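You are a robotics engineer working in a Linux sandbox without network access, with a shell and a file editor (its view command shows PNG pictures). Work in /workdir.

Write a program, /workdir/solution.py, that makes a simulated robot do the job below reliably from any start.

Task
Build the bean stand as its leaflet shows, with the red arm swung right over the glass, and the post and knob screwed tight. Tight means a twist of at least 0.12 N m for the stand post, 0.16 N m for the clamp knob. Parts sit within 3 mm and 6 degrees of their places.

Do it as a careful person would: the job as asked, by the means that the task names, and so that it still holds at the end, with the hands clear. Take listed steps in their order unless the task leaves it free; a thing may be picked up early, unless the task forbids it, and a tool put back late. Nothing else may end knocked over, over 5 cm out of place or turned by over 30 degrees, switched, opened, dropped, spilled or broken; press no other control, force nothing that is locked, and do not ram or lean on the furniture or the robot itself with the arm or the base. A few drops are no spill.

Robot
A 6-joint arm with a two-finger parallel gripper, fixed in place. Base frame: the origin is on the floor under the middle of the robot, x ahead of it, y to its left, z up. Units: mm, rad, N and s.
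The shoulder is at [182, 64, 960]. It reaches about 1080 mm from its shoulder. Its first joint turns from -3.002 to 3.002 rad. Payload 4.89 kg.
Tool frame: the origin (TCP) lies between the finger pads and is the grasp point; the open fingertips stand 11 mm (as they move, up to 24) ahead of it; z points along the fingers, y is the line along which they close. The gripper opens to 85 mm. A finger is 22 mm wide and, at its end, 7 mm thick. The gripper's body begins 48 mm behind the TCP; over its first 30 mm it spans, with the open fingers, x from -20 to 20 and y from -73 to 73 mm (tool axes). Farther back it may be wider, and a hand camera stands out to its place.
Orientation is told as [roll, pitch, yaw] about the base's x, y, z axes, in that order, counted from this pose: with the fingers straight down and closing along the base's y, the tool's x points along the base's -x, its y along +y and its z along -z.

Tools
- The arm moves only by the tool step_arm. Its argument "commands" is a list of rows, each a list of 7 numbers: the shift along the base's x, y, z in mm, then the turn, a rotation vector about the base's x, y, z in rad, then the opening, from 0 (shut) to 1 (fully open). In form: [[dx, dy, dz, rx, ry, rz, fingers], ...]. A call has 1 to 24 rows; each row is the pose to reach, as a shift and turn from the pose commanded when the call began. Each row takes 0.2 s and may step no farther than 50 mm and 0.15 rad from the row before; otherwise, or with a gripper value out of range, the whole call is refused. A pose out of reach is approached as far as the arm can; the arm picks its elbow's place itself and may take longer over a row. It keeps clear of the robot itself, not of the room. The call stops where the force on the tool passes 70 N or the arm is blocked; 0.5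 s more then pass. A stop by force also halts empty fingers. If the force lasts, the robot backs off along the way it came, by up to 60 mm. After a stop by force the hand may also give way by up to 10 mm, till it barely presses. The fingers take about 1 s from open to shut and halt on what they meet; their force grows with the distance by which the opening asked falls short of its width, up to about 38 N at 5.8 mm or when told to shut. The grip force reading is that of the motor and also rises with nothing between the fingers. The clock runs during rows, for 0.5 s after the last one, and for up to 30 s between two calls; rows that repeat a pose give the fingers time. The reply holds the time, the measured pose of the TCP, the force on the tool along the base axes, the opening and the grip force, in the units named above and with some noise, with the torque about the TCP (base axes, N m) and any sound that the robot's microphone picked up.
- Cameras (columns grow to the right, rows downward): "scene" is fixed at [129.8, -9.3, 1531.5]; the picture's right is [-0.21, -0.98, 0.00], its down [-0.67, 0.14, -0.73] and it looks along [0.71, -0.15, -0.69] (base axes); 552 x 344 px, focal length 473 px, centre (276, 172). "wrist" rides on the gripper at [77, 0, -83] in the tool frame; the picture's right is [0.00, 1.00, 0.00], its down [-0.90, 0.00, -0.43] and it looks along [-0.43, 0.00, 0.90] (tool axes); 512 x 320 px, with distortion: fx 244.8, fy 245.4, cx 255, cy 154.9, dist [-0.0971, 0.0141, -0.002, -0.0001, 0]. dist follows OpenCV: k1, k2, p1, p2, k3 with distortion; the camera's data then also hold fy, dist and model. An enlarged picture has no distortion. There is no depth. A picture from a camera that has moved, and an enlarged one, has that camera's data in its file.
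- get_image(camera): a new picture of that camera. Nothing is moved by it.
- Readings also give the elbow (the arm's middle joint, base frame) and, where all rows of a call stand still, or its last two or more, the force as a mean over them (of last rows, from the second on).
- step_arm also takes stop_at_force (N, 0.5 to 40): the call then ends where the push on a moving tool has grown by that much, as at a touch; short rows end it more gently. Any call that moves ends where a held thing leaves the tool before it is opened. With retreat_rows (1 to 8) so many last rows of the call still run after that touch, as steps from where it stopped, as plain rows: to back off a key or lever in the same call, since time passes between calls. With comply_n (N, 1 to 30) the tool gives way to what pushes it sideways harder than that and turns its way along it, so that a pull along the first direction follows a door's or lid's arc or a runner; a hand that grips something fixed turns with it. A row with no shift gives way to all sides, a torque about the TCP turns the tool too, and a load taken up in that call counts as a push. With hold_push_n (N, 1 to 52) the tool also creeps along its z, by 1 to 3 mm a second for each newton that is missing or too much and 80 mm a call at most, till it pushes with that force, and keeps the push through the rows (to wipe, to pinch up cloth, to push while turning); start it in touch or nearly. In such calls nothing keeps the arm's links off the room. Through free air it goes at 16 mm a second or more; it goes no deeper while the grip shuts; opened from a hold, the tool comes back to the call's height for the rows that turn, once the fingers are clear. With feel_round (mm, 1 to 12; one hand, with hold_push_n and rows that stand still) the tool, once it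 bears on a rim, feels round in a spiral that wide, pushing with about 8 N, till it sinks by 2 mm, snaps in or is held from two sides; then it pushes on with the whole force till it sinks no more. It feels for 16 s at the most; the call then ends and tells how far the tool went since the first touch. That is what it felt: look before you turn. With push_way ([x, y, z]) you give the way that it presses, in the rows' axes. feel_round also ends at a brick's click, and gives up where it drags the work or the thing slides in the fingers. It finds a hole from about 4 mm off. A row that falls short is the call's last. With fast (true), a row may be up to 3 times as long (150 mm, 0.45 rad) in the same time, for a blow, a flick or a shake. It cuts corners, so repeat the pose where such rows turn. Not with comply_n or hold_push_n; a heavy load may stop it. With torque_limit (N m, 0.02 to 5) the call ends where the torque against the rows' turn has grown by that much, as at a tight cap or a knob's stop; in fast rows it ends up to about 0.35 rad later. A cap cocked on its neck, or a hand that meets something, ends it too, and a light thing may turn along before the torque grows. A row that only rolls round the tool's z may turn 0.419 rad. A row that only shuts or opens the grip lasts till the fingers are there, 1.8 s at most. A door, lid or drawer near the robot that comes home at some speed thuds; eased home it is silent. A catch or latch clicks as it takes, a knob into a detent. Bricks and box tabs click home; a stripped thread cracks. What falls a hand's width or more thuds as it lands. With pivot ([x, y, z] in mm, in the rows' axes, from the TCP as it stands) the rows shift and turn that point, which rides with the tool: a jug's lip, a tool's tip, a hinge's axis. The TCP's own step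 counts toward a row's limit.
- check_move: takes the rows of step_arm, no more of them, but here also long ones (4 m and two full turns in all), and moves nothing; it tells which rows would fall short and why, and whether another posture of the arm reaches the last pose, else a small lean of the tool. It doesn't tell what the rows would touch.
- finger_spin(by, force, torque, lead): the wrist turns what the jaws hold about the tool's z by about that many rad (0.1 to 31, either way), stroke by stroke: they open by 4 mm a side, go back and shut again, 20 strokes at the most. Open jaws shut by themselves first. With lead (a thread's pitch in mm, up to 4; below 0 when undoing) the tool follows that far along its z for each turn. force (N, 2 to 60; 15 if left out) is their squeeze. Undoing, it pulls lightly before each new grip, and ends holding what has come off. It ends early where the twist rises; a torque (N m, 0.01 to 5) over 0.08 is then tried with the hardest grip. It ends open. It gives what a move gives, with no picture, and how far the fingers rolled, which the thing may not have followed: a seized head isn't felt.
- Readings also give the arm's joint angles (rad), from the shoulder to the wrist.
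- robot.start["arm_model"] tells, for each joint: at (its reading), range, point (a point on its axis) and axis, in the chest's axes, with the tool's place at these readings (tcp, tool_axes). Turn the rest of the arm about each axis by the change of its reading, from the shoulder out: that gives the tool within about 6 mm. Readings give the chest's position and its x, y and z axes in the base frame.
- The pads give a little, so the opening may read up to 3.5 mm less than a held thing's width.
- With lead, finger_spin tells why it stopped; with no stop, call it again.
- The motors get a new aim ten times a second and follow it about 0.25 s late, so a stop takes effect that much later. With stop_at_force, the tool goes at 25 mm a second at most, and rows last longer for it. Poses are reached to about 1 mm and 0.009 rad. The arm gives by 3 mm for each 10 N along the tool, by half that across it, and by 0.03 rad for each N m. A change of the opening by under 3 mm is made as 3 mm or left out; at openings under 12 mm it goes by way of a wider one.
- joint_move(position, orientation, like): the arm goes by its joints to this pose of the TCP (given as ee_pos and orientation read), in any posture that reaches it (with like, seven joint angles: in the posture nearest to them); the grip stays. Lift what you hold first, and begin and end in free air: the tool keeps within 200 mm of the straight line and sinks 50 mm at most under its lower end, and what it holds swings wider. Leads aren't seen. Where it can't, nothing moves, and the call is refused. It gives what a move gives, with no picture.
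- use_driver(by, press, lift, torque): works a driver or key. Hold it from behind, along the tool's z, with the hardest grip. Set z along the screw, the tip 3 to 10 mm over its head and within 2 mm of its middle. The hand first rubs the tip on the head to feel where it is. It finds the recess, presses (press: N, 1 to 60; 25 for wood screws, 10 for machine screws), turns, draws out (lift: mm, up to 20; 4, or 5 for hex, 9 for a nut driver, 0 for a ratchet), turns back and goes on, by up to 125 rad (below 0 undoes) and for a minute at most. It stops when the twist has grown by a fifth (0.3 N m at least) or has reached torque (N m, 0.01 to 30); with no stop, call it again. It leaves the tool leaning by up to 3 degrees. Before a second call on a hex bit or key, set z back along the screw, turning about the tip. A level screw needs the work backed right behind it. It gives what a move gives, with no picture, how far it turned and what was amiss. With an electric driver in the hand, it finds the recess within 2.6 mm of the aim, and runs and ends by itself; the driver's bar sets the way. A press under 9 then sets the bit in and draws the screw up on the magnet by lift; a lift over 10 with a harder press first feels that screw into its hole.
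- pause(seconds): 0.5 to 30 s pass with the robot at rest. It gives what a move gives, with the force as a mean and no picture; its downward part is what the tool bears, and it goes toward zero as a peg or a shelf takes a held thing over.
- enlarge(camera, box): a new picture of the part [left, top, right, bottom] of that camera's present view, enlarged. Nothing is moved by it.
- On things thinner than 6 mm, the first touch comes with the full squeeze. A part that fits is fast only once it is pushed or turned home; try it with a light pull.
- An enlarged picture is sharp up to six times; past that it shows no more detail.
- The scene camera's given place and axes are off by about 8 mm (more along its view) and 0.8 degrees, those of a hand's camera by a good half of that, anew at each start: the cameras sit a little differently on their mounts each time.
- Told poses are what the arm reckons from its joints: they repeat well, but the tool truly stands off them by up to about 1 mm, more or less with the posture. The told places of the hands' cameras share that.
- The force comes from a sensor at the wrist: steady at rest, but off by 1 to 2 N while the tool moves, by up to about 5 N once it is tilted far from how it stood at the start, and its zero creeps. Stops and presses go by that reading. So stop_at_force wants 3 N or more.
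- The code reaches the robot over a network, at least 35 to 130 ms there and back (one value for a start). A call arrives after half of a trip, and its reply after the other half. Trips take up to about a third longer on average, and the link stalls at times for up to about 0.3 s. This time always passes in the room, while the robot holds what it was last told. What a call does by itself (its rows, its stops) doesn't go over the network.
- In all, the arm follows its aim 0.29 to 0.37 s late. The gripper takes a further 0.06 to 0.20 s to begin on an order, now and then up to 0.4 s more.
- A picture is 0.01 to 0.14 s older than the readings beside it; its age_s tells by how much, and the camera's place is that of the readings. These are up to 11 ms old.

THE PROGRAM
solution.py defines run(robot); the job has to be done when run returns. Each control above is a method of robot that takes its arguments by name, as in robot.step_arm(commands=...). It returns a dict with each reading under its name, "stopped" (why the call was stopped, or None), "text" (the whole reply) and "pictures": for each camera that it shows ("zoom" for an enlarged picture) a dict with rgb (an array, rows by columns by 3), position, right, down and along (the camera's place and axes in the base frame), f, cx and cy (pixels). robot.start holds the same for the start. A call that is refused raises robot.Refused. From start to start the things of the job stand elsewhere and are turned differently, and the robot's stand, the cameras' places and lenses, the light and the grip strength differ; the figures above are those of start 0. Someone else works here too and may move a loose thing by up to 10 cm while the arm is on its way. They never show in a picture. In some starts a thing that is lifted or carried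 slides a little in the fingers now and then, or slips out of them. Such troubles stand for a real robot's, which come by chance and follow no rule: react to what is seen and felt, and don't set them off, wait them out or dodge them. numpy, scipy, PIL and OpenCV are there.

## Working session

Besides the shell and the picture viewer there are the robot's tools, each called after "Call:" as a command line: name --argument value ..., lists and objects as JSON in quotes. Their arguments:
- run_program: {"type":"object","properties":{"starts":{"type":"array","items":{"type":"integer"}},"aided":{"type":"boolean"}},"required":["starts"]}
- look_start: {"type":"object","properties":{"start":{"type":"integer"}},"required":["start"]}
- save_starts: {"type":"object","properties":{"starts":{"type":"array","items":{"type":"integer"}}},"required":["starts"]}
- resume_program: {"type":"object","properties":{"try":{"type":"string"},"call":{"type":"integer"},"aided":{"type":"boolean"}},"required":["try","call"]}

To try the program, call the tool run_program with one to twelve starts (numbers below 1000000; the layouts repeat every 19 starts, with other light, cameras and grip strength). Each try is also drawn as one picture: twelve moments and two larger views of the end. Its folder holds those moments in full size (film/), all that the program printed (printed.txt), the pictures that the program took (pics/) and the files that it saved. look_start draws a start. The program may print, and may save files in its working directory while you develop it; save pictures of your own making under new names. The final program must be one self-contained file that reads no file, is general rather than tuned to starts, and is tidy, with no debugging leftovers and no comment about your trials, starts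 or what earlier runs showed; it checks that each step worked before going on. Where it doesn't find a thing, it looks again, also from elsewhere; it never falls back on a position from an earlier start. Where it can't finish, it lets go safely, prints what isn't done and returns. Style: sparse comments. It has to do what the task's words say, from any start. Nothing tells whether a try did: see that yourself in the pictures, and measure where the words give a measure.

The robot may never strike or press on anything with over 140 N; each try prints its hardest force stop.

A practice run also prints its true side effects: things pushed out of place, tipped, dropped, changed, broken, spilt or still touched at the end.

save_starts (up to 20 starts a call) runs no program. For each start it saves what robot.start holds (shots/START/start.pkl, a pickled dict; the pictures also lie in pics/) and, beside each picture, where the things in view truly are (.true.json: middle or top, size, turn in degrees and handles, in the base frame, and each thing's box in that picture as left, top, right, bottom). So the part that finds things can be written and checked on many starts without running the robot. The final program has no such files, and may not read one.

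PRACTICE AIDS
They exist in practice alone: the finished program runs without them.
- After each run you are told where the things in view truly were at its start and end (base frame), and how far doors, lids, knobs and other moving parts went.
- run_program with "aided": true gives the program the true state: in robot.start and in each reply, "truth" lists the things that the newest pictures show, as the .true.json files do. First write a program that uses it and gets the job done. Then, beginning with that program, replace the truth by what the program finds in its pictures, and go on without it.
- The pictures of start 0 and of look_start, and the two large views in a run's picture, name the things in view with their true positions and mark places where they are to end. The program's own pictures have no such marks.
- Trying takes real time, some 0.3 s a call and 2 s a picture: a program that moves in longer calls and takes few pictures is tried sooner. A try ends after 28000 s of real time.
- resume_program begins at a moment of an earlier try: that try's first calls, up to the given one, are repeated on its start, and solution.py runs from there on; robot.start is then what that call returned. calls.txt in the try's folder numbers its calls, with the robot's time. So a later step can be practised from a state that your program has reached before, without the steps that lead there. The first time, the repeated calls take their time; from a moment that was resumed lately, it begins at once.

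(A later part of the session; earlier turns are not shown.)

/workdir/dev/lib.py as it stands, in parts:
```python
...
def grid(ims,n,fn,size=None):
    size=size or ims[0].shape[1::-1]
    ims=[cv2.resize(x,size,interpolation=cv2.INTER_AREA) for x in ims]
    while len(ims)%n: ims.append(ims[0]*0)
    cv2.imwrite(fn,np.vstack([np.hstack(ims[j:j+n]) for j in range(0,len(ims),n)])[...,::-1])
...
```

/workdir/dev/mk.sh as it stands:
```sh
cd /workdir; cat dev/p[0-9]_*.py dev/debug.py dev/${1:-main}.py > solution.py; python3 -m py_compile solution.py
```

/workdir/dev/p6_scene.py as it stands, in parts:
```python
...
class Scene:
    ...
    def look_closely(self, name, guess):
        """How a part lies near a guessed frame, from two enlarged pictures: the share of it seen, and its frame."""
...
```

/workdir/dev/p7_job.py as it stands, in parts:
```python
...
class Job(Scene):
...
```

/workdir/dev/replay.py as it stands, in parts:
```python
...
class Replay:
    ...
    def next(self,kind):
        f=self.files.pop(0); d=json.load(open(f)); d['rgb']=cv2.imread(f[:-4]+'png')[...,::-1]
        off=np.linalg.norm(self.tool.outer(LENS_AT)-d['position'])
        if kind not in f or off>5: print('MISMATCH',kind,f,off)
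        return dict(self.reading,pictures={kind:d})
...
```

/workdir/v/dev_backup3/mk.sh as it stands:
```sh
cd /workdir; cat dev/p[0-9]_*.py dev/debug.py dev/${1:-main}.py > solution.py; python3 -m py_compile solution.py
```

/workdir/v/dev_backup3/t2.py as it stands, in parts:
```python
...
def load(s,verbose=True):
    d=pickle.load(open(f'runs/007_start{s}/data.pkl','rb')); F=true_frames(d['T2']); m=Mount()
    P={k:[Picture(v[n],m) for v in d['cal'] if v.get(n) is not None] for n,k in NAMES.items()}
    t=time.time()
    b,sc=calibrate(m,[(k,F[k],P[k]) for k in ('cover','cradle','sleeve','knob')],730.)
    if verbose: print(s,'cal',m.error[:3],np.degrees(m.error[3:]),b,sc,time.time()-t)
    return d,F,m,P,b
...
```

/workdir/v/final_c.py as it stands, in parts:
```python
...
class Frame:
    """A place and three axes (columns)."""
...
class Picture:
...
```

```bash
cd /workdir; cat dev/p1_head.py dev/p2_shapes.py; cat dev/t43.py; cat dev/drop_main.py
```

```text
"""Builds the bean stand: cradle, glass, post, sleeve, arm, knob, hopper, rod and cover."""
import zlib
from contextlib import suppress
from copy import copy
from dataclasses import dataclass, field
from functools import lru_cache, partial
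from itertools import product

import cv2
import numpy as np
from scipy import ndimage
from scipy.spatial import ConvexHull, Delaunay, cKDTree
from scipy.spatial.transform import Rotation

UP = np.array([0.0, 0.0, 1.0])
FINGERS_DOWN = np.diag([-1.0, 1.0, -1.0])
FULL_OPENING = 85.0

# The wrist camera on its mount: place, and the picture's right, down and along, in tool axes.
LENS_AT = np.array([77.0, 0.0, -84.0])
LENS_AXES = np.array([[0.0, 1.0, 0.0], [-0.9028, 0.0, -0.43], [-0.43, 0.0, 0.9028]])


class Trouble(Exception):
    """A step did not work out."""


class NoWay(Trouble):
    """A part is out of reach, or hemmed in."""


class Unseen(Trouble):
    """A part is out of the camera's view."""


class Dropped(Trouble):
    """The held part has left the fingers."""


def spin(rotvec):
    return Rotation.from_rotvec(rotvec).as_matrix()


def unit(v):
    return v / np.maximum(np.linalg.norm(v, axis=-1, keepdims=True), 1e-9)


def heading(angle):
    return np.array([np.cos(angle), np.sin(angle), 0.0])


def wrap(angle):
    return (angle + np.pi) % (2 * np.pi) - np.pi


def apart(a, b):
    """Horizontal distance."""
    return np.linalg.norm(np.asarray(a)[..., :2] - np.asarray(b)[..., :2], axis=-1)


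def combinations(*ticks):
    return np.stack(np.meshgrid(*ticks, indexing="ij"), -1).reshape(-1, len(ticks)).astype(float)


def circle(radius, height=0.0, count=24):
    angle = (np.arange(count) + 0.5) * 2 * np.pi / count
    return np.stack([radius * np.cos(angle), radius * np.sin(angle), np.full(count, height)], -1)


@dataclass
class Frame:
    """A place and three axes (columns)."""
    at: np.ndarray
    axes: np.ndarray = field(default_factory=lambda: np.eye(3))

    def outer(self, points):
        return np.asarray(points) @ self.axes.T + self.at

    def inner(self, points):
        return (np.asarray(points) - self.at) @ self.axes

    def __matmul__(self, other):
        return Frame(self.outer(other.at), self.axes @ other.axes)

    def inverse(self):
        return Frame(-self.at @ self.axes, self.axes.T)

    @property
    def yaw(self):
        return np.arctan2(self.axes[1, 0], self.axes[0, 0])


def upright(at, yaw=0.0):
    return Frame(np.array(at, float), spin(UP * yaw))


def leaning(frame):
    return np.arccos(np.clip(frame.axes[2, 2], -1, 1))


def stands(frame):
    return leaning(frame) < 0.2


def tool_frame(pose):
    """A pose is x, y, z, yaw and the tilt about the line along which the fingers close."""
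    return Frame(np.array(pose[:3], float), spin(UP * pose[3]) @ spin([0, pose[4], 0]) @ FINGERS_DOWN)


def tip_reach(opening):
    """How far the fingertips stand ahead of the TCP."""
    return np.sqrt(57.0 ** 2 - (opening / 2 - 5.5) ** 2) - 32.4


# ---------------------------------------------------------------- shapes of the parts

class Turned:
    """A round body: its (radius, height) section, the corners that show as circles, and rolled rims."""

    GRAIN = 4.0

    def __init__(self, section, circles, x=0.0, skip=None, beads=()):
        self.section, self.circles, self.skip, self.beads = np.array(section, float), circles, skip, beads
        self.centre = np.array([x, 0.0, 0.0])
        self.radius, self.height = self.section.max(0)
        size = np.ceil(self.section.max(0) * self.GRAIN).astype(int) + 4
        solid = np.zeros(size[::-1], np.uint8)
        cv2.fillPoly(solid, [np.round(self.section * self.GRAIN).astype(np.int32)], 1)
        self.solid = cv2.erode(solid, np.ones((3, 3), np.uint8)).astype(bool)

    def holds(self, points):
        row = np.round(points[..., 2] * self.GRAIN).astype(int)
        col = np.round(apart(points, self.centre) * self.GRAIN).astype(int)
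        rows, cols = self.solid.shape
        return self.solid[np.clip(row, 0, rows - 1), np.minimum(col, cols - 1)] & (row > 0)

    def edges(self, eye):
        """Points and tangents of the circles and of the outline seen from the eye."""
        points, tangents = [], []
        for radius, height in self.circles:
            ring = circle(radius, height, int(24 + 2.4 * radius))
            if self.skip:
                ring = ring[~self.skip(ring)]
            points.append(ring + self.centre)
            tangents.append(unit(np.cross(UP, ring)))
        view = eye - self.centre
        for radius, height, thickness in self.beads:
            ring = circle(radius, height, int(24 + 2.4 * radius))
            along = unit(np.cross(UP, ring))
            for side in (-0.5, 0.5):
                points.append(ring + self.centre + side * thickness * unit(np.cross(along, view - ring)))
                tangents.append(along)
        for (r0, h0), (r1, h1) in zip(self.section[:-1], self.section[1:]):
            if h1 - h0 < 5 or r0 == 0:
                continue
            cosine = (r0 + (r1 - r0) / (h1 - h0) * (view[2] - h0)) / max(np.hypot(*view[:2]), 1e-6)
            if abs(cosine) > 0.8:
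                continue
            for side in (-1, 1):
                out = heading(np.arctan2(view[1], view[0]) + side * np.arccos(cosine))
                foot, top = out * r0 + UP * h0, out * r1 + UP * h1
                line = np.linspace(foot, top, int((h1 - h0) / 2.5) + 3)[1:-1]
                points.append(line + self.centre)
                tangents.append(np.tile(unit(top - foot), (len(line), 1)))
        return np.vstack(points), np.vstack(tangents)

    def falls(self):
        """The frames in which the body can lie on a level top, other than upright."""
        rows, columns = np.nonzero(self.solid)
        centre = np.array([0, np.average(rows, weights=columns) / self.GRAIN])
        hull = ConvexHull(np.vstack([self.section, self.section * [-1, 1]]))
        frames = []
        for (out, up, offset), (a, b) in zip(hull.equations, hull.points[hull.simplices]):
            lean = np.arctan2(abs(out), -up)
            side = np.linalg.norm(b - a)
            if out > -1e-6 and lean > 0.5 and side > 13 and -5 < (centre - a) @ (b - a) / side < side + 5:
                frames.append(Frame(np.array([-centre[1] * np.sin(lean), 0, -offset]), spin([0, lean, 0])))
        return frames

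    def skin(self):
        """Points all over the surface."""
        sides = zip(self.section, np.roll(self.section, -1, axis=0))
        steps = [step for a, b in sides if a[0] + b[0] > 0
                 for step in np.linspace(a, b, int(np.linalg.norm(b - a) / 2.5) + 1, endpoint=False)]
        return np.vstack([circle(r, h, int(2 + 2.6 * r)) for r, h in steps]) + self.centre


class Slab:
    """A box that lies on z = 0, with the edges of its top that are of use."""

    def __init__(self, x0, x1, half_width, height, ends):
        self.low, self.high = np.array([x0, -half_width, 0.0]), np.array([x1, half_width, height])
        self.height = height
        corners = np.array([[x0, -half_width, height], [x1, -half_width, height],
                            [x1, half_width, height], [x0, half_width, height]], float)
        sides = [(corners[i], corners[(i + 1) % 4]) for i in range(0, 4, 1 if ends else 2)]
        lines = [np.linspace(a, b, 20)[2:-2] for a, b in sides]
        self.points = np.vstack(lines)
        self.tangents = np.vstack([np.tile(unit(line[-1] - line[0]), (len(line), 1)) for line in lines])

    def holds(self, points):
        return np.all((points > self.low + 0.3) & (points < self.high - 0.3), axis=-1)

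    def edges(self, eye):
        return self.points, self.tangents

    def skin(self):
        x, y = (np.linspace(self.low[i], self.high[i], int((self.high[i] - self.low[i]) / 2.5) + 2) for i in (0, 1))
        return combinations(x, y, [0, self.height])


class Shape:
    """sunk: how much of its foot may be hidden in the rack. likely, sure: the shares of its outline that show it.

    flat: it does not stay on its edge. downs: the ways in which a part that is not round points down when fallen.
    """

    def __init__(self, paint, *bodies, clear=False, sunk=0.0, flat=False, downs=()):
        self.paint, self.bodies, self.clear, self.sunk, self.flat = paint, bodies, clear, sunk, flat
        self.round = len(bodies) == 1
        self.likely, self.sure = (0.31, 0.42) if clear else (0.38, 0.5 if self.round else 0.6)
        self.height = max(body.height for body in bodies)
        self.skin = np.vstack([body.skin() for body in bodies])
        self.spots = self.skin[np.linspace(0, len(self.skin) - 1, 150).astype(int)]
        self.middle = (self.skin.min(0) + self.skin.max(0)) / 2
        self.length = np.ptp(self.skin, axis=0).max()
        self.falls = bodies[0].falls() if self.round else []
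        for down in downs:
            axes = Rotation.align_vectors([-UP], [down])[0].as_matrix()
            self.falls.append(Frame(-UP * (self.skin @ axes[2]).min(), axes))

    def let_go(self, frame):
        """Where the part comes to lie from that frame: a flat one, set on its edge, tips onto its foot."""
        if not self.flat or not 0.2 < leaning(frame) < 1.45:
            return frame
        edge = min(frame.outer(self.skin), key=lambda point: point[2])
        turned = Frame(edge, spin(unit(np.cross(frame.axes[:, 2], UP)) * leaning(frame))) @ Frame(-edge) @ frame
        return upright([*turned.at[:2], edge[2]], turned.yaw)

    def hides(self, points, eye):
        steps = np.concatenate([np.arange(0.7, 8, 0.7), np.arange(8, 110, 2.0), np.arange(110, 220, 5.0)])
        rays = points[:, None] + unit(eye - points)[:, None] * steps[:, None]
        return np.any([body.holds(rays).any(1) for body in self.bodies], axis=0)

    def edges(self, eye):
        points, tangents = (np.vstack(x) for x in zip(*(body.edges(eye) for body in self.bodies)))
        if not self.round and eye[2] < self.height:
            level = tangents[:, 2] == 0
            points, tangents = np.vstack([points, points[level] * [1, 1, 0]]), np.vstack([tangents, tangents[level]])
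        seen = np.ones(len(points), bool) if self.clear else ~self.hides(points, eye)
        return points[seen], tangents[seen]


SPAN = 100.0  # from the post's axis to the glass's
PLATE_TOP = 14.0
SHAPES = {
    "base": Shape(
        "slate",
        Turned([(29.9, 0), (33.3, 0), (33.3, 18.7), (31, 18.7), (29.9, 17.6)], [(33.3, 18.7), (29.9, 17.6)], x=SPAN),
        Turned([(0, 13), (3.9, 13), (3.9, 22.1), (3, 23.2), (0, 23.2)], [(3, 23.2), (3.9, 22.1)]),
        Slab(-40, 150, 50, PLATE_TOP, ends=True)),
    "cradle": Shape(
        "blue",
        Turned([(0, 0), (28.9, 0), (28.9, 24), (26.3, 24), (25.55, 23.3), (25.55, 3), (0, 3)],
               [(28.9, 24), (25.55, 23.3), (28.8, 0.6)])),
    "glass": Shape(
        "pale",
        Turned([(0, 0), (23.5, 0), (27.6, 63.5), (29, 65), (28.2, 66), (0, 66)], [(26.8, 63.8), (23.35, 0)],
               beads=[(28.15, 65.05, 1.9)]),
        clear=True),
    "post": Shape(
        "steel",
        Turned([(0, 0), (9.95, 0), (9.95, 70.8), (6, 70.8), (6, 119.8), (3.9, 121), (3.9, 131), (3, 132.2), (0, 132.2)],
               [(9.95, 0), (9.95, 11.1), (9.95, 12.25), (9.95, 70.6), (6, 119.8), (3, 132.2)]),
        sunk=32),
    "sleeve": Shape(
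        "black",
        Turned([(6.45, 0), (10.9, 0), (10.9, 30), (7.3, 30), (6.45, 29.2)], [(10.9, 30), (6.45, 29.2), (10.9, 0.4)])),
    "arm": Shape(
        "red",
        Turned([(6.4, 0), (12.95, 0), (12.95, 22), (6.4, 22)], [(12.95, 22), (6.4, 22)]),
        Turned([(13.1, 0), (18.95, 0), (18.95, 14), (14.1, 14), (13.1, 13)], [(18.95, 14), (13.1, 13)],
               x=SPAN, skip=lambda p: (p[:, 0] < -15) & (np.abs(p[:, 1]) < 8)),
        Slab(11, 82, 7, 14, ends=False),
        flat=True, downs=[(0.075, 0, 1), (-0.06, 1, 0), (-0.06, -1, 0)]),
    "knob": Shape(
        "black",
        Turned([(0, 0), (8, 0), (8, 4.3), (17.7, 4.3), (17.7, 19.4), (15.7, 21.3), (0, 21.3)],
               [(15.7, 21.3), (17.6, 19.4), (17.7, 4.3), (8, 0)])),
    "hopper": Shape(
        "white",
        Turned([(8, 0), (12.5, 0), (12.5, 30), (17, 30), (17, 34), (28, 50.4), (28, 85), (24.6, 85), (24.6, 51),
                (13, 34), (8, 34)], [(27.95, 85), (24.6, 84.8), (28, 50.4), (17, 30), (12.5, 0)])),
    "rod": Shape(
        "yellow",
        Turned([(0, 0), (7.7, 0), (7.7, 11.8), (11.5, 11.8), (11.5, 15.8), (6, 15.8), (6, 103.3), (4.3, 105), (0, 105)],
               [(11.5, 15.8), (11.4, 11.8), (6, 103.3), (4.3, 105)])),
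    "cover": Shape(
        "red",
        Turned([(6.85, 0.8), (7.6, 0), (22.7, 0), (23.5, 0.8), (23.5, 6.2), (28.45, 6.2), (28.45, 10.1), (11.8, 10.1),
                (11.8, 24), (6.85, 24)],
               [(28.45, 10.1), (28.4, 6.2), (11.8, 24), (6.85, 24), (23.5, 0.8), (6.85, 0.8)]),
        flat=True),
}
exec(open('/workdir/dev/lib.py').read())
def note(*a): pass
def keep_close(*a): pass
ims=[]
for f in sys.argv[1:]:
    d=pickle.load(open(f,'rb'))
    class R: start=pickle.load(open('/workdir/shots/0/start.pkl','rb'))
    J=Job(R); J.mount.error=d['error']; J.white=d['white']; J.bench=d['bench']; J.frames={n:Frame(*v) for n,v in d['known'].items()}
    P=[Picture(p,J.mount,b) for p,b in d['pictures']]
    name=d['name']; it=iter(P)
    J.viewpoints=lambda p:[np.array([0,0,0,0,0.]),np.array([0,0,0,2,0.])][:len(P)]
    J.travel=lambda p:None; J.close_up=lambda *a:next(it)
    cf=J.close_fits
    def spy(*a):
        o=cf(*a); print('   fits',[(round(s,2),round(np.degrees(leaning(fr)))) for s,fr in o]); return o
    J.close_fits=spy
    t=time.time(); s,fr=J.look_closely(name,Frame(*d['frames'][0]))
    print(f[-28:],name,round(s,2),fr and (fr.outer(SHAPES[name].middle),round(np.degrees(leaning(fr)))),d['truth'],round(time.time()-t,1),flush=True)
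    if fr: ims+=[draw(p,SHAPES[name],fr,1) for p in P]
grid(ims,4,'/workdir/v/a.png',(480,300))
DROPS = ["cradle", "glass", "post", "post", "sleeve", "arm", "knob", "hopper", "hopper", "rod", "cover"]
_travel = Scene.travel
_left = []
_rng = [None]
def _dropping(job, goal):
    if job.held in _left:
        name = job.held; _left.remove(name)
        poses = job.route(job.hand.pose, goal, 32.0)
        k = max(2, int(len(poses) * _rng[0].uniform(0.25, 0.9)))
        job.hand.follow(poses[:k])
        job.hand.grip(job.hand.opening + 25)
        job.hand.grip(0)
        job.robot.get_image(camera='scene')
        log("DROPPED", name, 'from', (job.hand.measured @ job.hold).at, true_middle(name))
        raise Dropped("the part slipped out of the fingers")
    return _travel(job, goal)
Scene.travel = _dropping
_run = run
def run(robot):
    _rng[0] = np.random.default_rng(int(robot.start["pictures"]["wrist"]["rgb"].sum()) + SEED)
    _left[:] = dict.fromkeys(n for n in DROPS if _rng[0].random() < SHARE)
    log("will drop", _left)
    try:
        _run(Spy(robot))
    except Exception as e:
        log(traceback.format_exc()); print('FAILED', repr(e))
SEED, SHARE = 11, 0.3
```

```bash
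cd /workdir; ls runs/*/close*.pkl | wc -l; ls runs/*/close*.pkl | tr '\n' ' '; echo; head -30 dev/lib.py; cat dev/p3_vision.py | sed -n 95,276p
```

```text
261
runs/026_start33/close064.pkl runs/026_start35/close023.pkl runs/028_start47/close008.pkl runs/028_start47/close010.pkl runs/028_start47/close012.pkl runs/028_start47/close013.pkl runs/029_start23/close002.pkl runs/029_start23/close013.pkl runs/029_start23/close016.pkl runs/029_start23/close049.pkl runs/029_start23/close055.pkl runs/029_start23/close062.pkl runs/029_start23/close069.pkl runs/029_start47/close008.pkl runs/029_start47/close020.pkl runs/029_start47/close036.pkl runs/029_start47/close047.pkl runs/029_start47/close058.pkl runs/029_start47/close066.pkl runs/029_start47/close115.pkl runs/029_start47/close127.pkl runs/030_start28/close002.pkl runs/030_start28/close013.pkl runs/030_start28/close034.pkl runs/030_start28/close048.pkl runs/030_start28/close053.pkl runs/030_start28/close058.pkl runs/030_start32/close023.pkl runs/030_start32/close035.pkl runs/030_start32/close080.pkl runs/030_start40/close008.pkl runs/030_start40/close009.pkl runs/030_start40/close011.pkl runs/030_start40/close014.pkl runs/030_start40/close018.pkl runs/030_start40/close022.pkl runs/030_start41/close002.pkl runs/030_start41/close029.pkl runs/031_start38/close014.pkl runs/031_start38/close065.pkl runs/031_start38/close079.pkl runs/031_start39/close014.pkl runs/031_start39/close040.pkl runs/031_start39/close082.pkl runs/031_start39/close099.pkl runs/031_start43/close014.pkl runs/031_start43/close017.pkl runs/031_start43/close020.pkl runs/031_start43/close023.pkl runs/031_start44/close008.pkl runs/031_start44/close020.pkl runs/031_start44/close065.pkl runs/031_start44/close070.pkl runs/031_start44/close080.pkl runs/031_start44/close090.pkl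 runs/032_start45/close014.pkl runs/032_start45/close020.pkl runs/032_start45/close023.pkl runs/032_start45/close026.pkl runs/032_start46/close002.pkl runs/032_start46/close006.pkl runs/032_start46/close069.pkl runs/032_start46/close072.pkl runs/032_start46/close075.pkl runs/032_start46/close078.pkl runs/032_start48/close014.pkl runs/032_start48/close027.pkl runs/032_start48/close039.pkl runs/032_start48/close051.pkl runs/032_start48/close055.pkl runs/032_start48/close058.pkl runs/032_start48/close062.pkl runs/032_start48/close067.pkl runs/032_start48/close072.pkl runs/032_start48/close075.pkl runs/032_start48/close081.pkl runs/032_start48/close086.pkl runs/032_start48/close089.pkl runs/032_start48/close091.pkl runs/032_start48/close093.pkl runs/032_start48/close099.pkl runs/032_start48/close105.pkl runs/032_start48/close110.pkl runs/032_start48/close115.pkl runs/032_start49/close014.pkl runs/032_start49/close017.pkl runs/032_start49/close019.pkl runs/032_start49/close024.pkl runs/032_start49/close026.pkl runs/032_start49/close032.pkl runs/032_start49/close035.pkl runs/032_start49/close064.pkl runs/032_start49/close091.pkl runs/032_start49/close096.pkl runs/032_start49/close100.pkl runs/032_start49/close104.pkl runs/033_start60/close051.pkl runs/040_start61/close060.pkl runs/040_start61/close064.pkl runs/040_start61/close068.pkl runs/040_start61/close069.pkl runs/040_start61/close071.pkl runs/040_start61/close075.pkl runs/040_start64/close080.pkl runs/045_start69/close007.pkl runs/045_start71/close000.pkl runs/045_start71/close001.pkl runs/045_start71/close002.pkl runs/045_start71/close003.pkl runs/045_start72/close066.pkl runs/046_start73/close002.pkl runs/046_start73/close026.pkl runs/046_start73/close035.pkl runs/046_start74/close002.pkl runs/046_start74/close012.pkl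 runs/046_start74/close013.pkl runs/046_start74/close014.pkl runs/046_start74/close015.pkl runs/046_start74/close016.pkl runs/046_start74/close017.pkl runs/046_start74/close018.pkl runs/046_start74/close019.pkl runs/046_start74/close038.pkl runs/046_start74/close039.pkl runs/046_start74/close040.pkl runs/046_start74/close041.pkl runs/046_start75/close008.pkl runs/046_start75/close009.pkl runs/046_start75/close010.pkl runs/046_start75/close011.pkl runs/046_start75/close012.pkl runs/046_start75/close013.pkl runs/046_start75/close032.pkl runs/046_start75/close048.pkl runs/046_start75/close050.pkl runs/046_start75/close052.pkl runs/046_start75/close053.pkl runs/046_start76/close002.pkl runs/046_start76/close011.pkl runs/046_start76/close012.pkl runs/046_start76/close013.pkl runs/046_start76/close014.pkl runs/046_start76/close015.pkl runs/046_start76/close016.pkl runs/046_start76/close017.pkl runs/046_start76/close018.pkl runs/046_start76/close019.pkl runs/046_start76/close020.pkl runs/046_start76/close021.pkl runs/046_start76/close022.pkl runs/046_start76/close023.pkl runs/046_start76/close024.pkl runs/046_start76/close025.pkl runs/046_start76/close026.pkl runs/046_start76/close027.pkl runs/046_start76/close028.pkl runs/046_start76/close029.pkl runs/046_start76/close030.pkl runs/046_start76/close031.pkl runs/046_start76/close032.pkl runs/046_start76/close033.pkl runs/046_start76/close034.pkl runs/046_start76/close035.pkl runs/046_start76/close036.pkl runs/046_start76/close037.pkl runs/046_start76/close038.pkl runs/046_start76/close039.pkl runs/046_start76/close040.pkl runs/046_start76/close041.pkl runs/046_start76/close042.pkl runs/046_start76/close043.pkl runs/046_start76/close044.pkl runs/046_start76/close045.pkl runs/046_start76/close046.pkl runs/046_start76/close047.pkl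 runs/046_start76/close048.pkl runs/046_start76/close049.pkl runs/046_start76/close050.pkl runs/047_start74/close000.pkl runs/047_start74/close001.pkl runs/047_start74/close002.pkl runs/048_start76/close000.pkl runs/048_start76/close001.pkl runs/048_start76/close002.pkl runs/048_start76/close003.pkl runs/048_start76/close004.pkl runs/049_start73/close000.pkl runs/049_start73/close003.pkl runs/050_start75/close000.pkl runs/063_start10880/close002.pkl runs/063_start10880/close005.pkl runs/063_start10880/close006.pkl runs/063_start10880/close008.pkl runs/063_start2/close002.pkl runs/063_start2/close003.pkl runs/063_start2/close006.pkl runs/063_start2/close007.pkl runs/063_start8/close000.pkl runs/063_start8/close003.pkl runs/063_start8/close006.pkl runs/063_start8/close007.pkl runs/063_start8/close010.pkl runs/063_start8/close011.pkl runs/064_start10880/close002.pkl runs/064_start10880/close003.pkl runs/064_start10880/close004.pkl runs/064_start10880/close007.pkl runs/064_start10880/close008.pkl runs/064_start4/close002.pkl runs/064_start4/close005.pkl runs/064_start9/close002.pkl runs/064_start9/close005.pkl runs/064_start9/close006.pkl runs/064_start9/close007.pkl runs/065_start9/close000.pkl runs/065_start9/close001.pkl runs/065_start9/close002.pkl runs/066_start1/close002.pkl runs/066_start1/close003.pkl runs/066_start1/close028.pkl runs/066_start1/close060.pkl runs/066_start11/close014.pkl runs/066_start11/close063.pkl runs/066_start13/close002.pkl runs/066_start13/close003.pkl runs/066_start13/close004.pkl runs/066_start13/close042.pkl runs/066_start13/close043.pkl runs/066_start13/close063.pkl runs/066_start13/close067.pkl runs/066_start13/close070.pkl runs/066_start13/close071.pkl runs/066_start13/close072.pkl runs/066_start13/close073.pkl runs/066_start13/close074.pkl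 runs/066_start16/close002.pkl runs/066_start16/close017.pkl runs/066_start16/close066.pkl runs/066_start16/close083.pkl runs/066_start5/close002.pkl runs/066_start5/close003.pkl runs/066_start5/close017.pkl runs/066_start5/close018.pkl runs/066_start5/close025.pkl runs/066_start5/close026.pkl runs/066_start5/close027.pkl runs/066_start5/close028.pkl runs/066_start5/close029.pkl runs/066_start5/close036.pkl runs/066_start5/close043.pkl runs/066_start5/close044.pkl runs/066_start5/close045.pkl runs/066_start5/close046.pkl runs/066_start5/close047.pkl runs/066_start5/close048.pkl runs/066_start5/close055.pkl runs/066_start5/close062.pkl runs/066_start6/close023.pkl runs/066_start6/close040.pkl runs/066_start6/close065.pkl runs/066_start6/close082.pkl 
import glob,pickle,sys,time,re,traceback
import numpy as np
np.set_printoptions(precision=2,suppress=True,linewidth=200)
for _f in sorted(glob.glob('/workdir/dev/p[0-9]_*.py')): exec(compile(open(_f).read(),_f,'exec'))
NAMES={'stand base':'base','glass cradle':'cradle','measuring glass':'glass','spacer sleeve':'sleeve','swing arm':'arm','bean hopper':'hopper','stopper rod':'rod','hopper cover':'cover','stand post':'post','clamp knob':'knob'}
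def true_frames(T):
    out={}
    for n,k in NAMES.items():
        if n not in T: continue
        t=T[n]; yaw=np.radians(t['yaw']); p=np.array([*t['centre'][:2],t['foot_top_z'][0]])
        if k=='base': p=p-55*heading(yaw)
        if k=='arm': p=p-53*heading(yaw)
        out[k]=upright(p,yaw)
    return out
def draw(pic,shape,frame,s=2,col=(0,255,0),im=None,others=()):
    if im is None: im=cv2.resize((255*(pic.rgb/255)**0.8).astype('u1'),None,fx=s,fy=s,interpolation=cv2.INTER_CUBIC)
    p,uv,n=outline(pic,shape,frame,others)
    for u in uv: cv2.circle(im,tuple(np.round(((u+.5)*s-.5)*16).astype(int)),16,col,-1,cv2.LINE_AA,4)
    return im
def grid(ims,n,fn,size=None):
    size=size or ims[0].shape[1::-1]
    ims=[cv2.resize(x,size,interpolation=cv2.INTER_AREA) for x in ims]
    while len(ims)%n: ims.append(ims[0]*0)
    cv2.imwrite(fn,np.vstack([np.hstack(ims[j:j+n]) for j in range(0,len(ims),n)])[...,::-1])
import json,os
def saved(run,mount,opening=85):
    out=[]
    for f in sorted(glob.glob(f'/workdir/runs/{run}/pics/*_zoom.json')+glob.glob(f'/workdir/runs/{run}/pics/*_wrist.json')):
        d=json.load(open(f)); d['rgb']=cv2.imread(f[:-4]+'png')[...,::-1]; out.append(Picture(d,mount,opening)); out[-1].file=os.path.basename(f)
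    return out
        return found.reshape(uv.shape[:-1] + image.shape[2:])


def hand_blocks(opening):
    """Boxes in tool axes that enclose the fingers, their links and the palm."""
    half, tip = opening / 2, tip_reach(opening)
    blocks = [([-21, -45, -110], [21, 45, -46])]
    for x, y0, y1, z0, z1 in [(12, half - 0.5, half + 16, tip - 40, tip + 1.5),
                              (21, half / 2 - 3, half + 34, -100, tip - 45),
                              (17, half - 6, half + 30, tip - 50, tip - 33)]:
        blocks += [([-x, y0, z0], [x, y1, z1]), ([-x, -y1, z0], [x, -y0, z1])]
    return [(np.array(low, float), np.array(high, float)) for low, high in blocks]


@dataclass
class Match:
    """Points of a part's edges, and where a picture shows them."""
    picture: Picture
    points: np.ndarray
    found: np.ndarray
    normals: np.ndarray
    weights: np.ndarray

    def misses(self, frame, lens=None):
        """How far, in mm, the edges of a part at that frame lie from those seen."""
        off = self.picture.pixels(frame.outer(self.points), lens) - self.found
        return (off * self.normals).sum(1) / self.picture.scale(frame.at)

    def borne_out(self, frame):
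        """How well, from 0 to 1, each point of a part at that frame lies on an edge seen."""
        return self.weights * (np.abs(self.misses(frame)) < max(0.3, 0.7 / self.picture.scale(frame.at)))

    def stretches_seen(self, frame):
        """The same for stretches of the picture, so that edges that fall on one another count once."""
        cells = np.round(self.picture.pixels(frame.outer(self.points)) / (3 * self.picture.scale(frame.at)))
        index = np.unique(cells, axis=0, return_inverse=True)[1].ravel()
        return np.bincount(index, self.borne_out(frame)) / np.bincount(index)


def outline(picture, shape, frame, others=()):
    """The edges of a part that the picture can show: points in the part, pixels and their normals."""
    eye = picture.lens.at
    points, tangents = shape.edges(frame.inner(eye))
    world = frame.outer(points)
    keep = picture.shows(world)
    for other, where in others:
        keep &= ~other.hides(where.inner(world), where.inner(eye))
    points, tangents = points[keep], tangents[keep]
    uv = picture.pixels(frame.outer(points))
    along = unit(picture.pixels(frame.outer(points + 0.2 * tangents)) - uv)
    return points, uv, along[:, ::-1] * [1, -1]


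def edge_profiles(picture, uv, normals, reach):
    """The contrast across each edge point, at half-pixel steps to either side."""
    steps = np.arange(-np.ceil(reach) - 0.5, np.ceil(reach) + 0.6, 0.5)
    across = uv[:, None] + normals[:, None] * steps[:, None]
    side = normals[:, None, ::-1] * [1, -1]
    values = sum(picture.colours(across + side * k) for k in (-1.5, 0.0, 1.5)) / 3
    slope = np.linalg.norm(values[:, 2:] - values[:, :-2], axis=-1)
    return steps[1:-1], slope / (values.mean((1, 2))[:, None] + 60)


def match_edges(picture, shape, frame, reach_mm, others=()):
    points, uv, normals = outline(picture, shape, frame, others)
    if len(points) < 12:
        raise Unseen("the part is out of view")
    reach = max(reach_mm * picture.scale(frame.at), 1.5)
    steps, contrast = edge_profiles(picture, uv, normals, reach)
    before, here, after = contrast[:, :-2], contrast[:, 1:-1], contrast[:, 2:]
    merit = np.where((here >= before) & (here > after), np.minimum(here, 0.15), 0)
    merit = merit * np.exp(-1.5 * (steps[1:-1] / reach) ** 2)
    best = (np.arange(len(points)), merit.argmax(1))
    bend = np.minimum(before[best] - 2 * here[best] + after[best], -1e-9)
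    offset = steps[1:-1][best[1]] + np.clip(0.25 * (before[best] - after[best]) / bend, -0.5, 0.5)
    weights = np.clip((here[best] - 0.012) / 0.035, 0, 1) * (merit[best] > 0)
    return Match(picture, points, uv + normals * offset[:, None], normals, weights)


def moved(frame, change, axes=np.eye(3)):
    """The frame shifted and turned about its own origin, both given in those axes."""
    return Frame(frame.at + axes @ change[:3], spin(axes @ change[3:]) @ frame.axes)


def edge_support(picture, uv, normals, blur):
    """How strongly, from 0 to 1, the picture shows an edge at those pixels and across those normals."""
    xx, xy, yy = np.moveaxis(picture.colours(uv, picture.edge_field(max(round(blur * 4) / 4, 0.5))), -1, 0)
    nx, ny = normals[..., 0], normals[..., 1]
    return np.maximum((xx - yy) * (nx * nx - ny * ny) + 4 * xy * nx * ny, 0)


def search(picture, shape, frame, changes, step, others=(), pivot=None, costs=0.0):
    """The frame, after that one of the changes (shift and turn, in the pivot's axes) that suits the picture best."""
    points, _, normals = outline(picture, shape, frame, others)
    if len(points) < 12:
        raise Unseen("the part is out of view")
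    pivot = pivot or Frame(frame.at)
    points = pivot.inner(frame.outer(points))
    support = []
    for batch in np.array_split(changes, len(changes) // 200 + 1):
        uv = picture.pixels(pivot.outer(points @ spin(batch[:, 3:]).transpose(0, 2, 1) + batch[:, None, :3]))
        support.extend(edge_support(picture, uv, normals, 0.6 * step * picture.scale(frame.at)).mean(1))
    best = changes[np.argmax(np.array(support) - costs)]
    return pivot @ Frame(best[:3], spin(best[3:])) @ pivot.inverse() @ frame


def slide_onto(picture, shape, frame, reach_mm, others=(), lifts=0):
    """The level shift within reach, after one of the lifts, that lays the part's edges best on the picture's."""
    coarse = max(reach_mm / 12, 0.7)
    for reach, step, ups in ((reach_mm, coarse, lifts), (1.07 * coarse, coarse / 2.8, 0)):
        ticks = np.arange(-reach, reach + 0.01, step)
        frame = search(picture, shape, frame, combinations(ticks, ticks, ups, 0, 0, 0), step, others)
    return frame


def robust_solve(misses, x, weights, softness, rounds):
    """Gauss-Newton that discounts misses beyond the softness; x is in units of its own doubt."""
    for _ in range(rounds):
        miss = misses(x)
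        slopes = np.array([misses(x + d) - miss for d in 0.01 * np.eye(len(x))]).T / 0.01
        w = weights / (1 + (miss / softness) ** 2) ** 2 / EDGE_NOISE ** 2
        x = x - np.linalg.solve(slopes.T @ (slopes * w[:, None]) + np.eye(len(x)), slopes.T @ (w * miss) + x)
    return x


def fit_part(pictures, shape, frame, doubt, reaches=(1.5, 0.8, 0.5), axes=np.eye(3), others=()):
    """Fits a part's frame to pictures. doubt: how far it may be off in each of its six ways.

    Returns the frame, the share of its edges that the pictures bear out, and the matches.
    """
    doubt = np.array(doubt, float)
    free = np.flatnonzero(doubt)

    def at(x):
        change = np.zeros(6)
        change[free] = x * doubt[free]
        return moved(frame, change, axes)

    x = np.zeros(len(free))
    for reach in reaches:
        matches = [match_edges(p, shape, at(x), reach, others) for p in pictures]
        weights = np.concatenate([m.weights for m in matches])
        x = robust_solve(lambda y: np.concatenate([m.misses(at(y)) for m in matches]), x, weights, 0.6 * reach, 3)
    return at(x), float(np.concatenate([m.borne_out(at(x)) for m in matches]).mean()), matches


def calibrate(mount, sightings, bench):
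    """Finds the camera's mounting error and the bench's height from round parts seen from many poses.

    sightings: for each part, its shape, rough frame and pictures. Returns the height and the scatter.
    """
    places = [frame.at[:2].copy() for _, frame, _ in sightings]
    for slide, reaches in ((36.0, (2.5, 1.5, 0.8)), (12.0, (1.5, 0.8)), (2.0, (0.8, 0.5))):
        found = []
        for index, (shape, _, pictures) in enumerate(sightings):
            for picture in pictures:
                with suppress(Trouble):
                    frame = slide_onto(picture, shape, upright([*places[index], bench]), slide)
                    _, share, (match,) = fit_part([picture], shape, frame, [2, 2, min(slide, 9), 0, 0, 0], reaches)
                    if share > 0.45:
                        found.append((index, match))
        if len(found) < 6:
            raise Trouble("too few sightings to calibrate the camera")

        doubt = np.array([5.0] * 3 + [0.01] * 3 + [10.0] * (1 + 2 * len(places)))
        start = np.concatenate([np.zeros(6), [bench], *places])

        def misses(x):
            values = start + x * doubt
            mount.error = values[:6]
            frames = [upright([*xy, values[6]]) for xy in values[7:].reshape(-1, 2)]
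            return np.concatenate([match.misses(frames[index]) for index, match in found])

        x = np.concatenate([mount.error, np.zeros(len(doubt) - 6)]) / doubt
        weights = np.concatenate([match.weights for _, match in found])
        for softness in (slide * 2, slide / 2, 1.0, 0.6):
            x = robust_solve(misses, x, weights, softness, 2)
        scatter = float(np.median(np.abs(misses(x))[weights > 0.5]))
        values = start + x * doubt
        bench, places = values[6], list(values[7:].reshape(-1, 2))
    return bench, scatter
```

```bash
cd /workdir; cat dev/debug.py | sed -n 1,200p | grep -n "def keep_close" -A16; grep -n "def true_middle" -A12 dev/debug.py; time python3 dev/t43.py runs/066_start5/close002.pkl runs/066_start5/close003.pkl runs/066_start1/close002.pkl
```

```text
33:def keep_close(job, name, frames, pictures):
34-    pickle.dump(dict(name=name, frames=[(f.at, f.axes) for f in frames], pictures=[(p.data, p.blocks) for p in pictures], error=job.mount.error, white=job.white, bench=job.bench,
35-                     known={n: (f.at, f.axes) for n, f in job.frames.items()}, truth=true_middle(name)), open(f'close{_N[0]:03d}.pkl', 'wb'))
36-_fix = Scene.note_fixtures
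37-_S = [0]
38-def _kept(job, rows):
39-    _fix(job, rows); _S[0] += 1
40-    pickle.dump(dict(rows=[[p.data for p in r] for r in rows], T=list(_TRUTH.values()), pivot=job.linkage.pivot, error=job.mount.error, bench=job.bench, white=job.white, done=job.done,
41-                     frames={n: (f.at, f.axes) for n, f in job.frames.items()}, fixtures=job.fixtures), open('survey2.pkl' if _S[0] < 3 else f'again{_S[0]}.pkl', 'wb'))
42-Scene.note_fixtures = _kept
43-_TRUTH = {}
44-def off_truth(name, frame):
45-    T = true_frames(_TRUTH.values())
46-    if name not in T: return frame.at
47-    return np.r_[frame.at - T[name].at, np.degrees(wrap(frame.yaw - T[name].yaw)) * (name in ('base', 'arm'))]
48-_init = Picture.__init__
49-def _keep(self, data, *a):
31:def true_middle(name):
32-    return [(t['centre'], t.get('size'), t['foot_top_z']) for t in _TRUTH.values() if NAMES.get(t['name']) == name]
33-def keep_close(job, name, frames, pictures):
34-    pickle.dump(dict(name=name, frames=[(f.at, f.axes) for f in frames], pictures=[(p.data, p.blocks) for p in pictures], error=job.mount.error, white=job.white, bench=job.bench,
35-                     known={n: (f.at, f.axes) for n, f in job.frames.items()}, truth=true_middle(name)), open(f'close{_N[0]:03d}.pkl', 'wb'))
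36-_fix = Scene.note_fixtures
37-_S = [0]
38-def _kept(job, rows):
39-    _fix(job, rows); _S[0] += 1
40-    pickle.dump(dict(rows=[[p.data for p in r] for r in rows], T=list(_TRUTH.values()), pivot=job.linkage.pivot, error=job.mount.error, bench=job.bench, white=job.white, done=job.done,
41-                     frames={n: (f.at, f.axes) for n, f in job.frames.items()}, fixtures=job.fixtures), open('survey2.pkl' if _S[0] < 3 else f'again{_S[0]}.pkl', 'wb'))
42-Scene.note_fixtures = _kept
43-_TRUTH = {}
   fits [(np.float64(0.91), 179), (np.float64(0.85), 0), (np.float64(0.85), 0)]
runs/066_start5/close002.pkl cradle 0.91 (array([ 866.56, -102.3 ,  743.68]), 179) [([867.0, -101.0, 742.0], [58.0, 58.0, 24.0], [730.0, 754.0])] 1.5
   fits [(np.float64(0.58), 89), (np.float64(0.57), 89), (np.float64(0.51), 89)]
runs/066_start5/close003.pkl cradle 0.58 (array([666.06, -64.27, 759.84]), 89) [([666.0, -63.0, 759.0], [58.0, 58.0, 24.0], [728.0, 790.0])] 1.6
   fits [(np.float64(0.9), 180), (np.float64(0.85), 0), (np.float64(0.85), 0)]
runs/066_start1/close002.pkl cradle 0.9 (array([940.27, -14.99, 744.14]), 180) [([941.0, -15.0, 742.0], [58.0, 58.0, 24.0], [730.0, 754.0])] 1.3
real	0m5.344s
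user	0m5.358s
sys	0m0.089s
```

```bash
cd /workdir; cat > dev/t45.py <<'EOF'
exec(open('/workdir/dev/lib.py').read())
ims=[]
for f in sys.argv[1:]:
    d=pickle.load(open(f,'rb'))
    for p,b in d['pictures'][:2]:
        ims.append((255*(np.asarray(p['rgb'])/255)**0.8).astype('u1'))
grid(ims,4,'/workdir/v/a.png',(400,250))
EOF
python3 - <<'EOF'
import glob,pickle
for f in sorted(glob.glob('/workdir/runs/*/close*.pkl')):
    d=pickle.load(open(f,'rb'))
    if d['name']=='cradle': print(f, d.get('truth'))
EOF
python3 dev/t45.py runs/066_start5/close002.pkl runs/066_start1/close002.pkl runs/066_start1/close003.pkl runs/066_start13/close002.pkl
```

```text
/workdir/runs/029_start23/close002.pkl [([993.0, -136.0, 742.0], [58.0, 58.0, 24.0], [730.0, 754.0])]
/workdir/runs/030_start28/close002.pkl [([920.0, -228.0, 742.0], [58.0, 58.0, 24.0], [730.0, 754.0])]
/workdir/runs/030_start41/close002.pkl [([877.0, -49.0, 742.0], [58.0, 58.0, 24.0], [730.0, 754.0])]
/workdir/runs/032_start46/close002.pkl [([908.0, 18.0, 742.0], [58.0, 58.0, 24.0], [730.0, 754.0])]
/workdir/runs/032_start46/close006.pkl [([941.0, -29.0, 742.0], [58.0, 58.0, 24.0], [730.0, 754.0])]
/workdir/runs/046_start73/close002.pkl []
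/workdir/runs/046_start74/close002.pkl []
/workdir/runs/046_start76/close002.pkl []
/workdir/runs/066_start1/close002.pkl [([941.0, -15.0, 742.0], [58.0, 58.0, 24.0], [730.0, 754.0])]
/workdir/runs/066_start1/close003.pkl [([673.0, 104.0, 759.0], [58.0, 58.0, 24.0], [727.0, 791.0])]
/workdir/runs/066_start13/close002.pkl [([1043.0, 33.0, 750.0], [58.0, 58.0, 24.0], [726.0, 774.0])]
/workdir/runs/066_start13/close003.pkl [([847.0, -148.0, 759.0], [58.0, 58.0, 24.0], [718.0, 800.0])]
/workdir/runs/066_start13/close004.pkl [([843.0, -152.0, 759.0], [58.0, 58.0, 24.0], [718.0, 800.0])]
/workdir/runs/066_start16/close002.pkl [([976.0, -44.0, 742.0], [58.0, 58.0, 24.0], [730.0, 754.0])]
/workdir/runs/066_start5/close002.pkl [([867.0, -101.0, 742.0], [58.0, 58.0, 24.0], [730.0, 754.0])]
/workdir/runs/066_start5/close003.pkl [([666.0, -63.0, 759.0], [58.0, 58.0, 24.0], [728.0, 790.0])]
```

View /workdir/v/a.png

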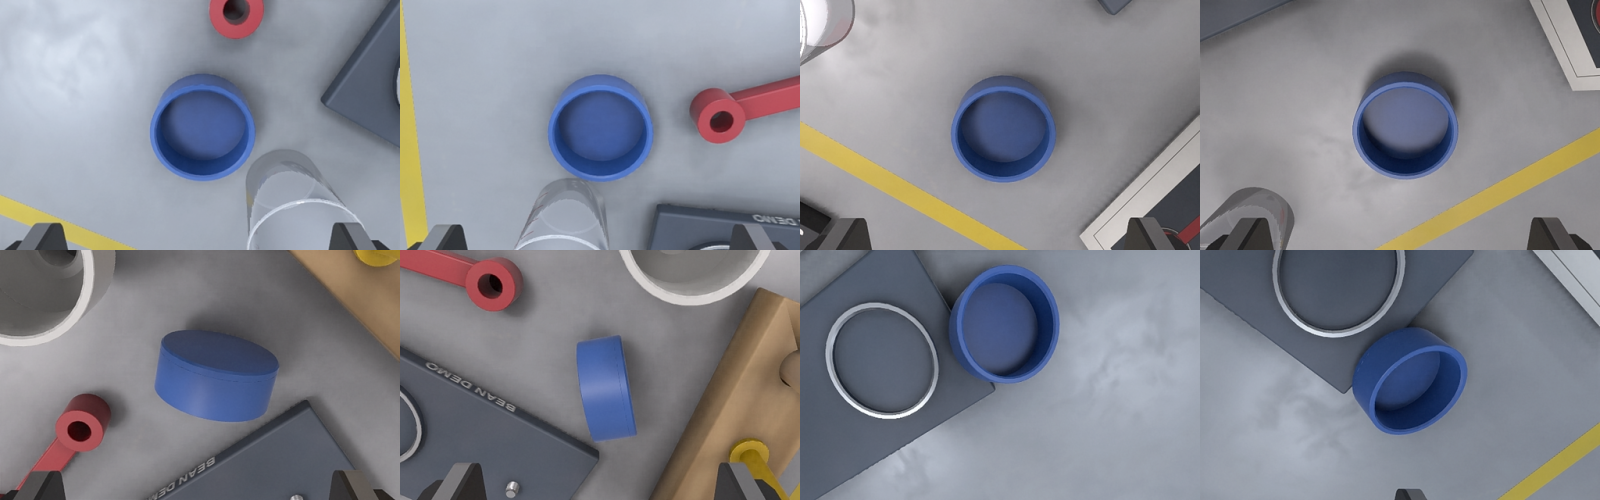

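```bash
cd /workdir; mkdir -p v/dev_backup8a; cp dev/*.py dev/mk.sh v/dev_backup8a/; cat > dev/t46.py <<'EOF'
import sys,glob
src=sys.argv[1]; part=int(sys.argv[2])
s=open('/workdir/dev/lib.py').read().replace("/workdir/dev/p[0-9]_*.py",src+"/p[0-9]_*.py")
exec(s)
def note(*a): pass
def keep_close(*a): pass
out={}
for f in sorted(glob.glob('/workdir/runs/*/close*.pkl'))[part::int(sys.argv[4]) if len(sys.argv)>4 else 1]:
    d=pickle.load(open(f,'rb'))
    class R: start=pickle.load(open('/workdir/shots/0/start.pkl','rb'))
    try:
        J=Job(R); J.mount.error=d['error']; J.white=d['white']; J.bench=d['bench']; J.frames={n:Frame(*v) for n,v in d['known'].items()}
        P=[Picture(p,J.mount,b) for p,b in d['pictures']]
        name=d['name']; it=iter(P)
        J.viewpoints=lambda p:[np.array([0,0,0,0,0.]),np.array([0,0,0,2,0.])][:len(P)]
        J.travel=lambda p:None; J.close_up=lambda *a:next(it)
        t=time.time(); s,fr=J.look_closely(name,Frame(*d['frames'][0]))
    except Exception as e:
        print(f,'ERR',repr(e)); continue
    out[f]=(name,s,fr and (fr.at,fr.axes),d.get('truth'),time.time()-t)
pickle.dump(out,open(sys.argv[3],'wb'))
EOF
time (python3 dev/t46.py /workdir/v/dev_backup8a 0 v/old0.pkl 2 & python3 dev/t46.py /workdir/v/dev_backup8a 1 v/old1.pkl 2; wait)
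```

```text
Still running in the background as job /tmp/bash_jobs.1000/3b917ea5fea8 (pid 4622).
```

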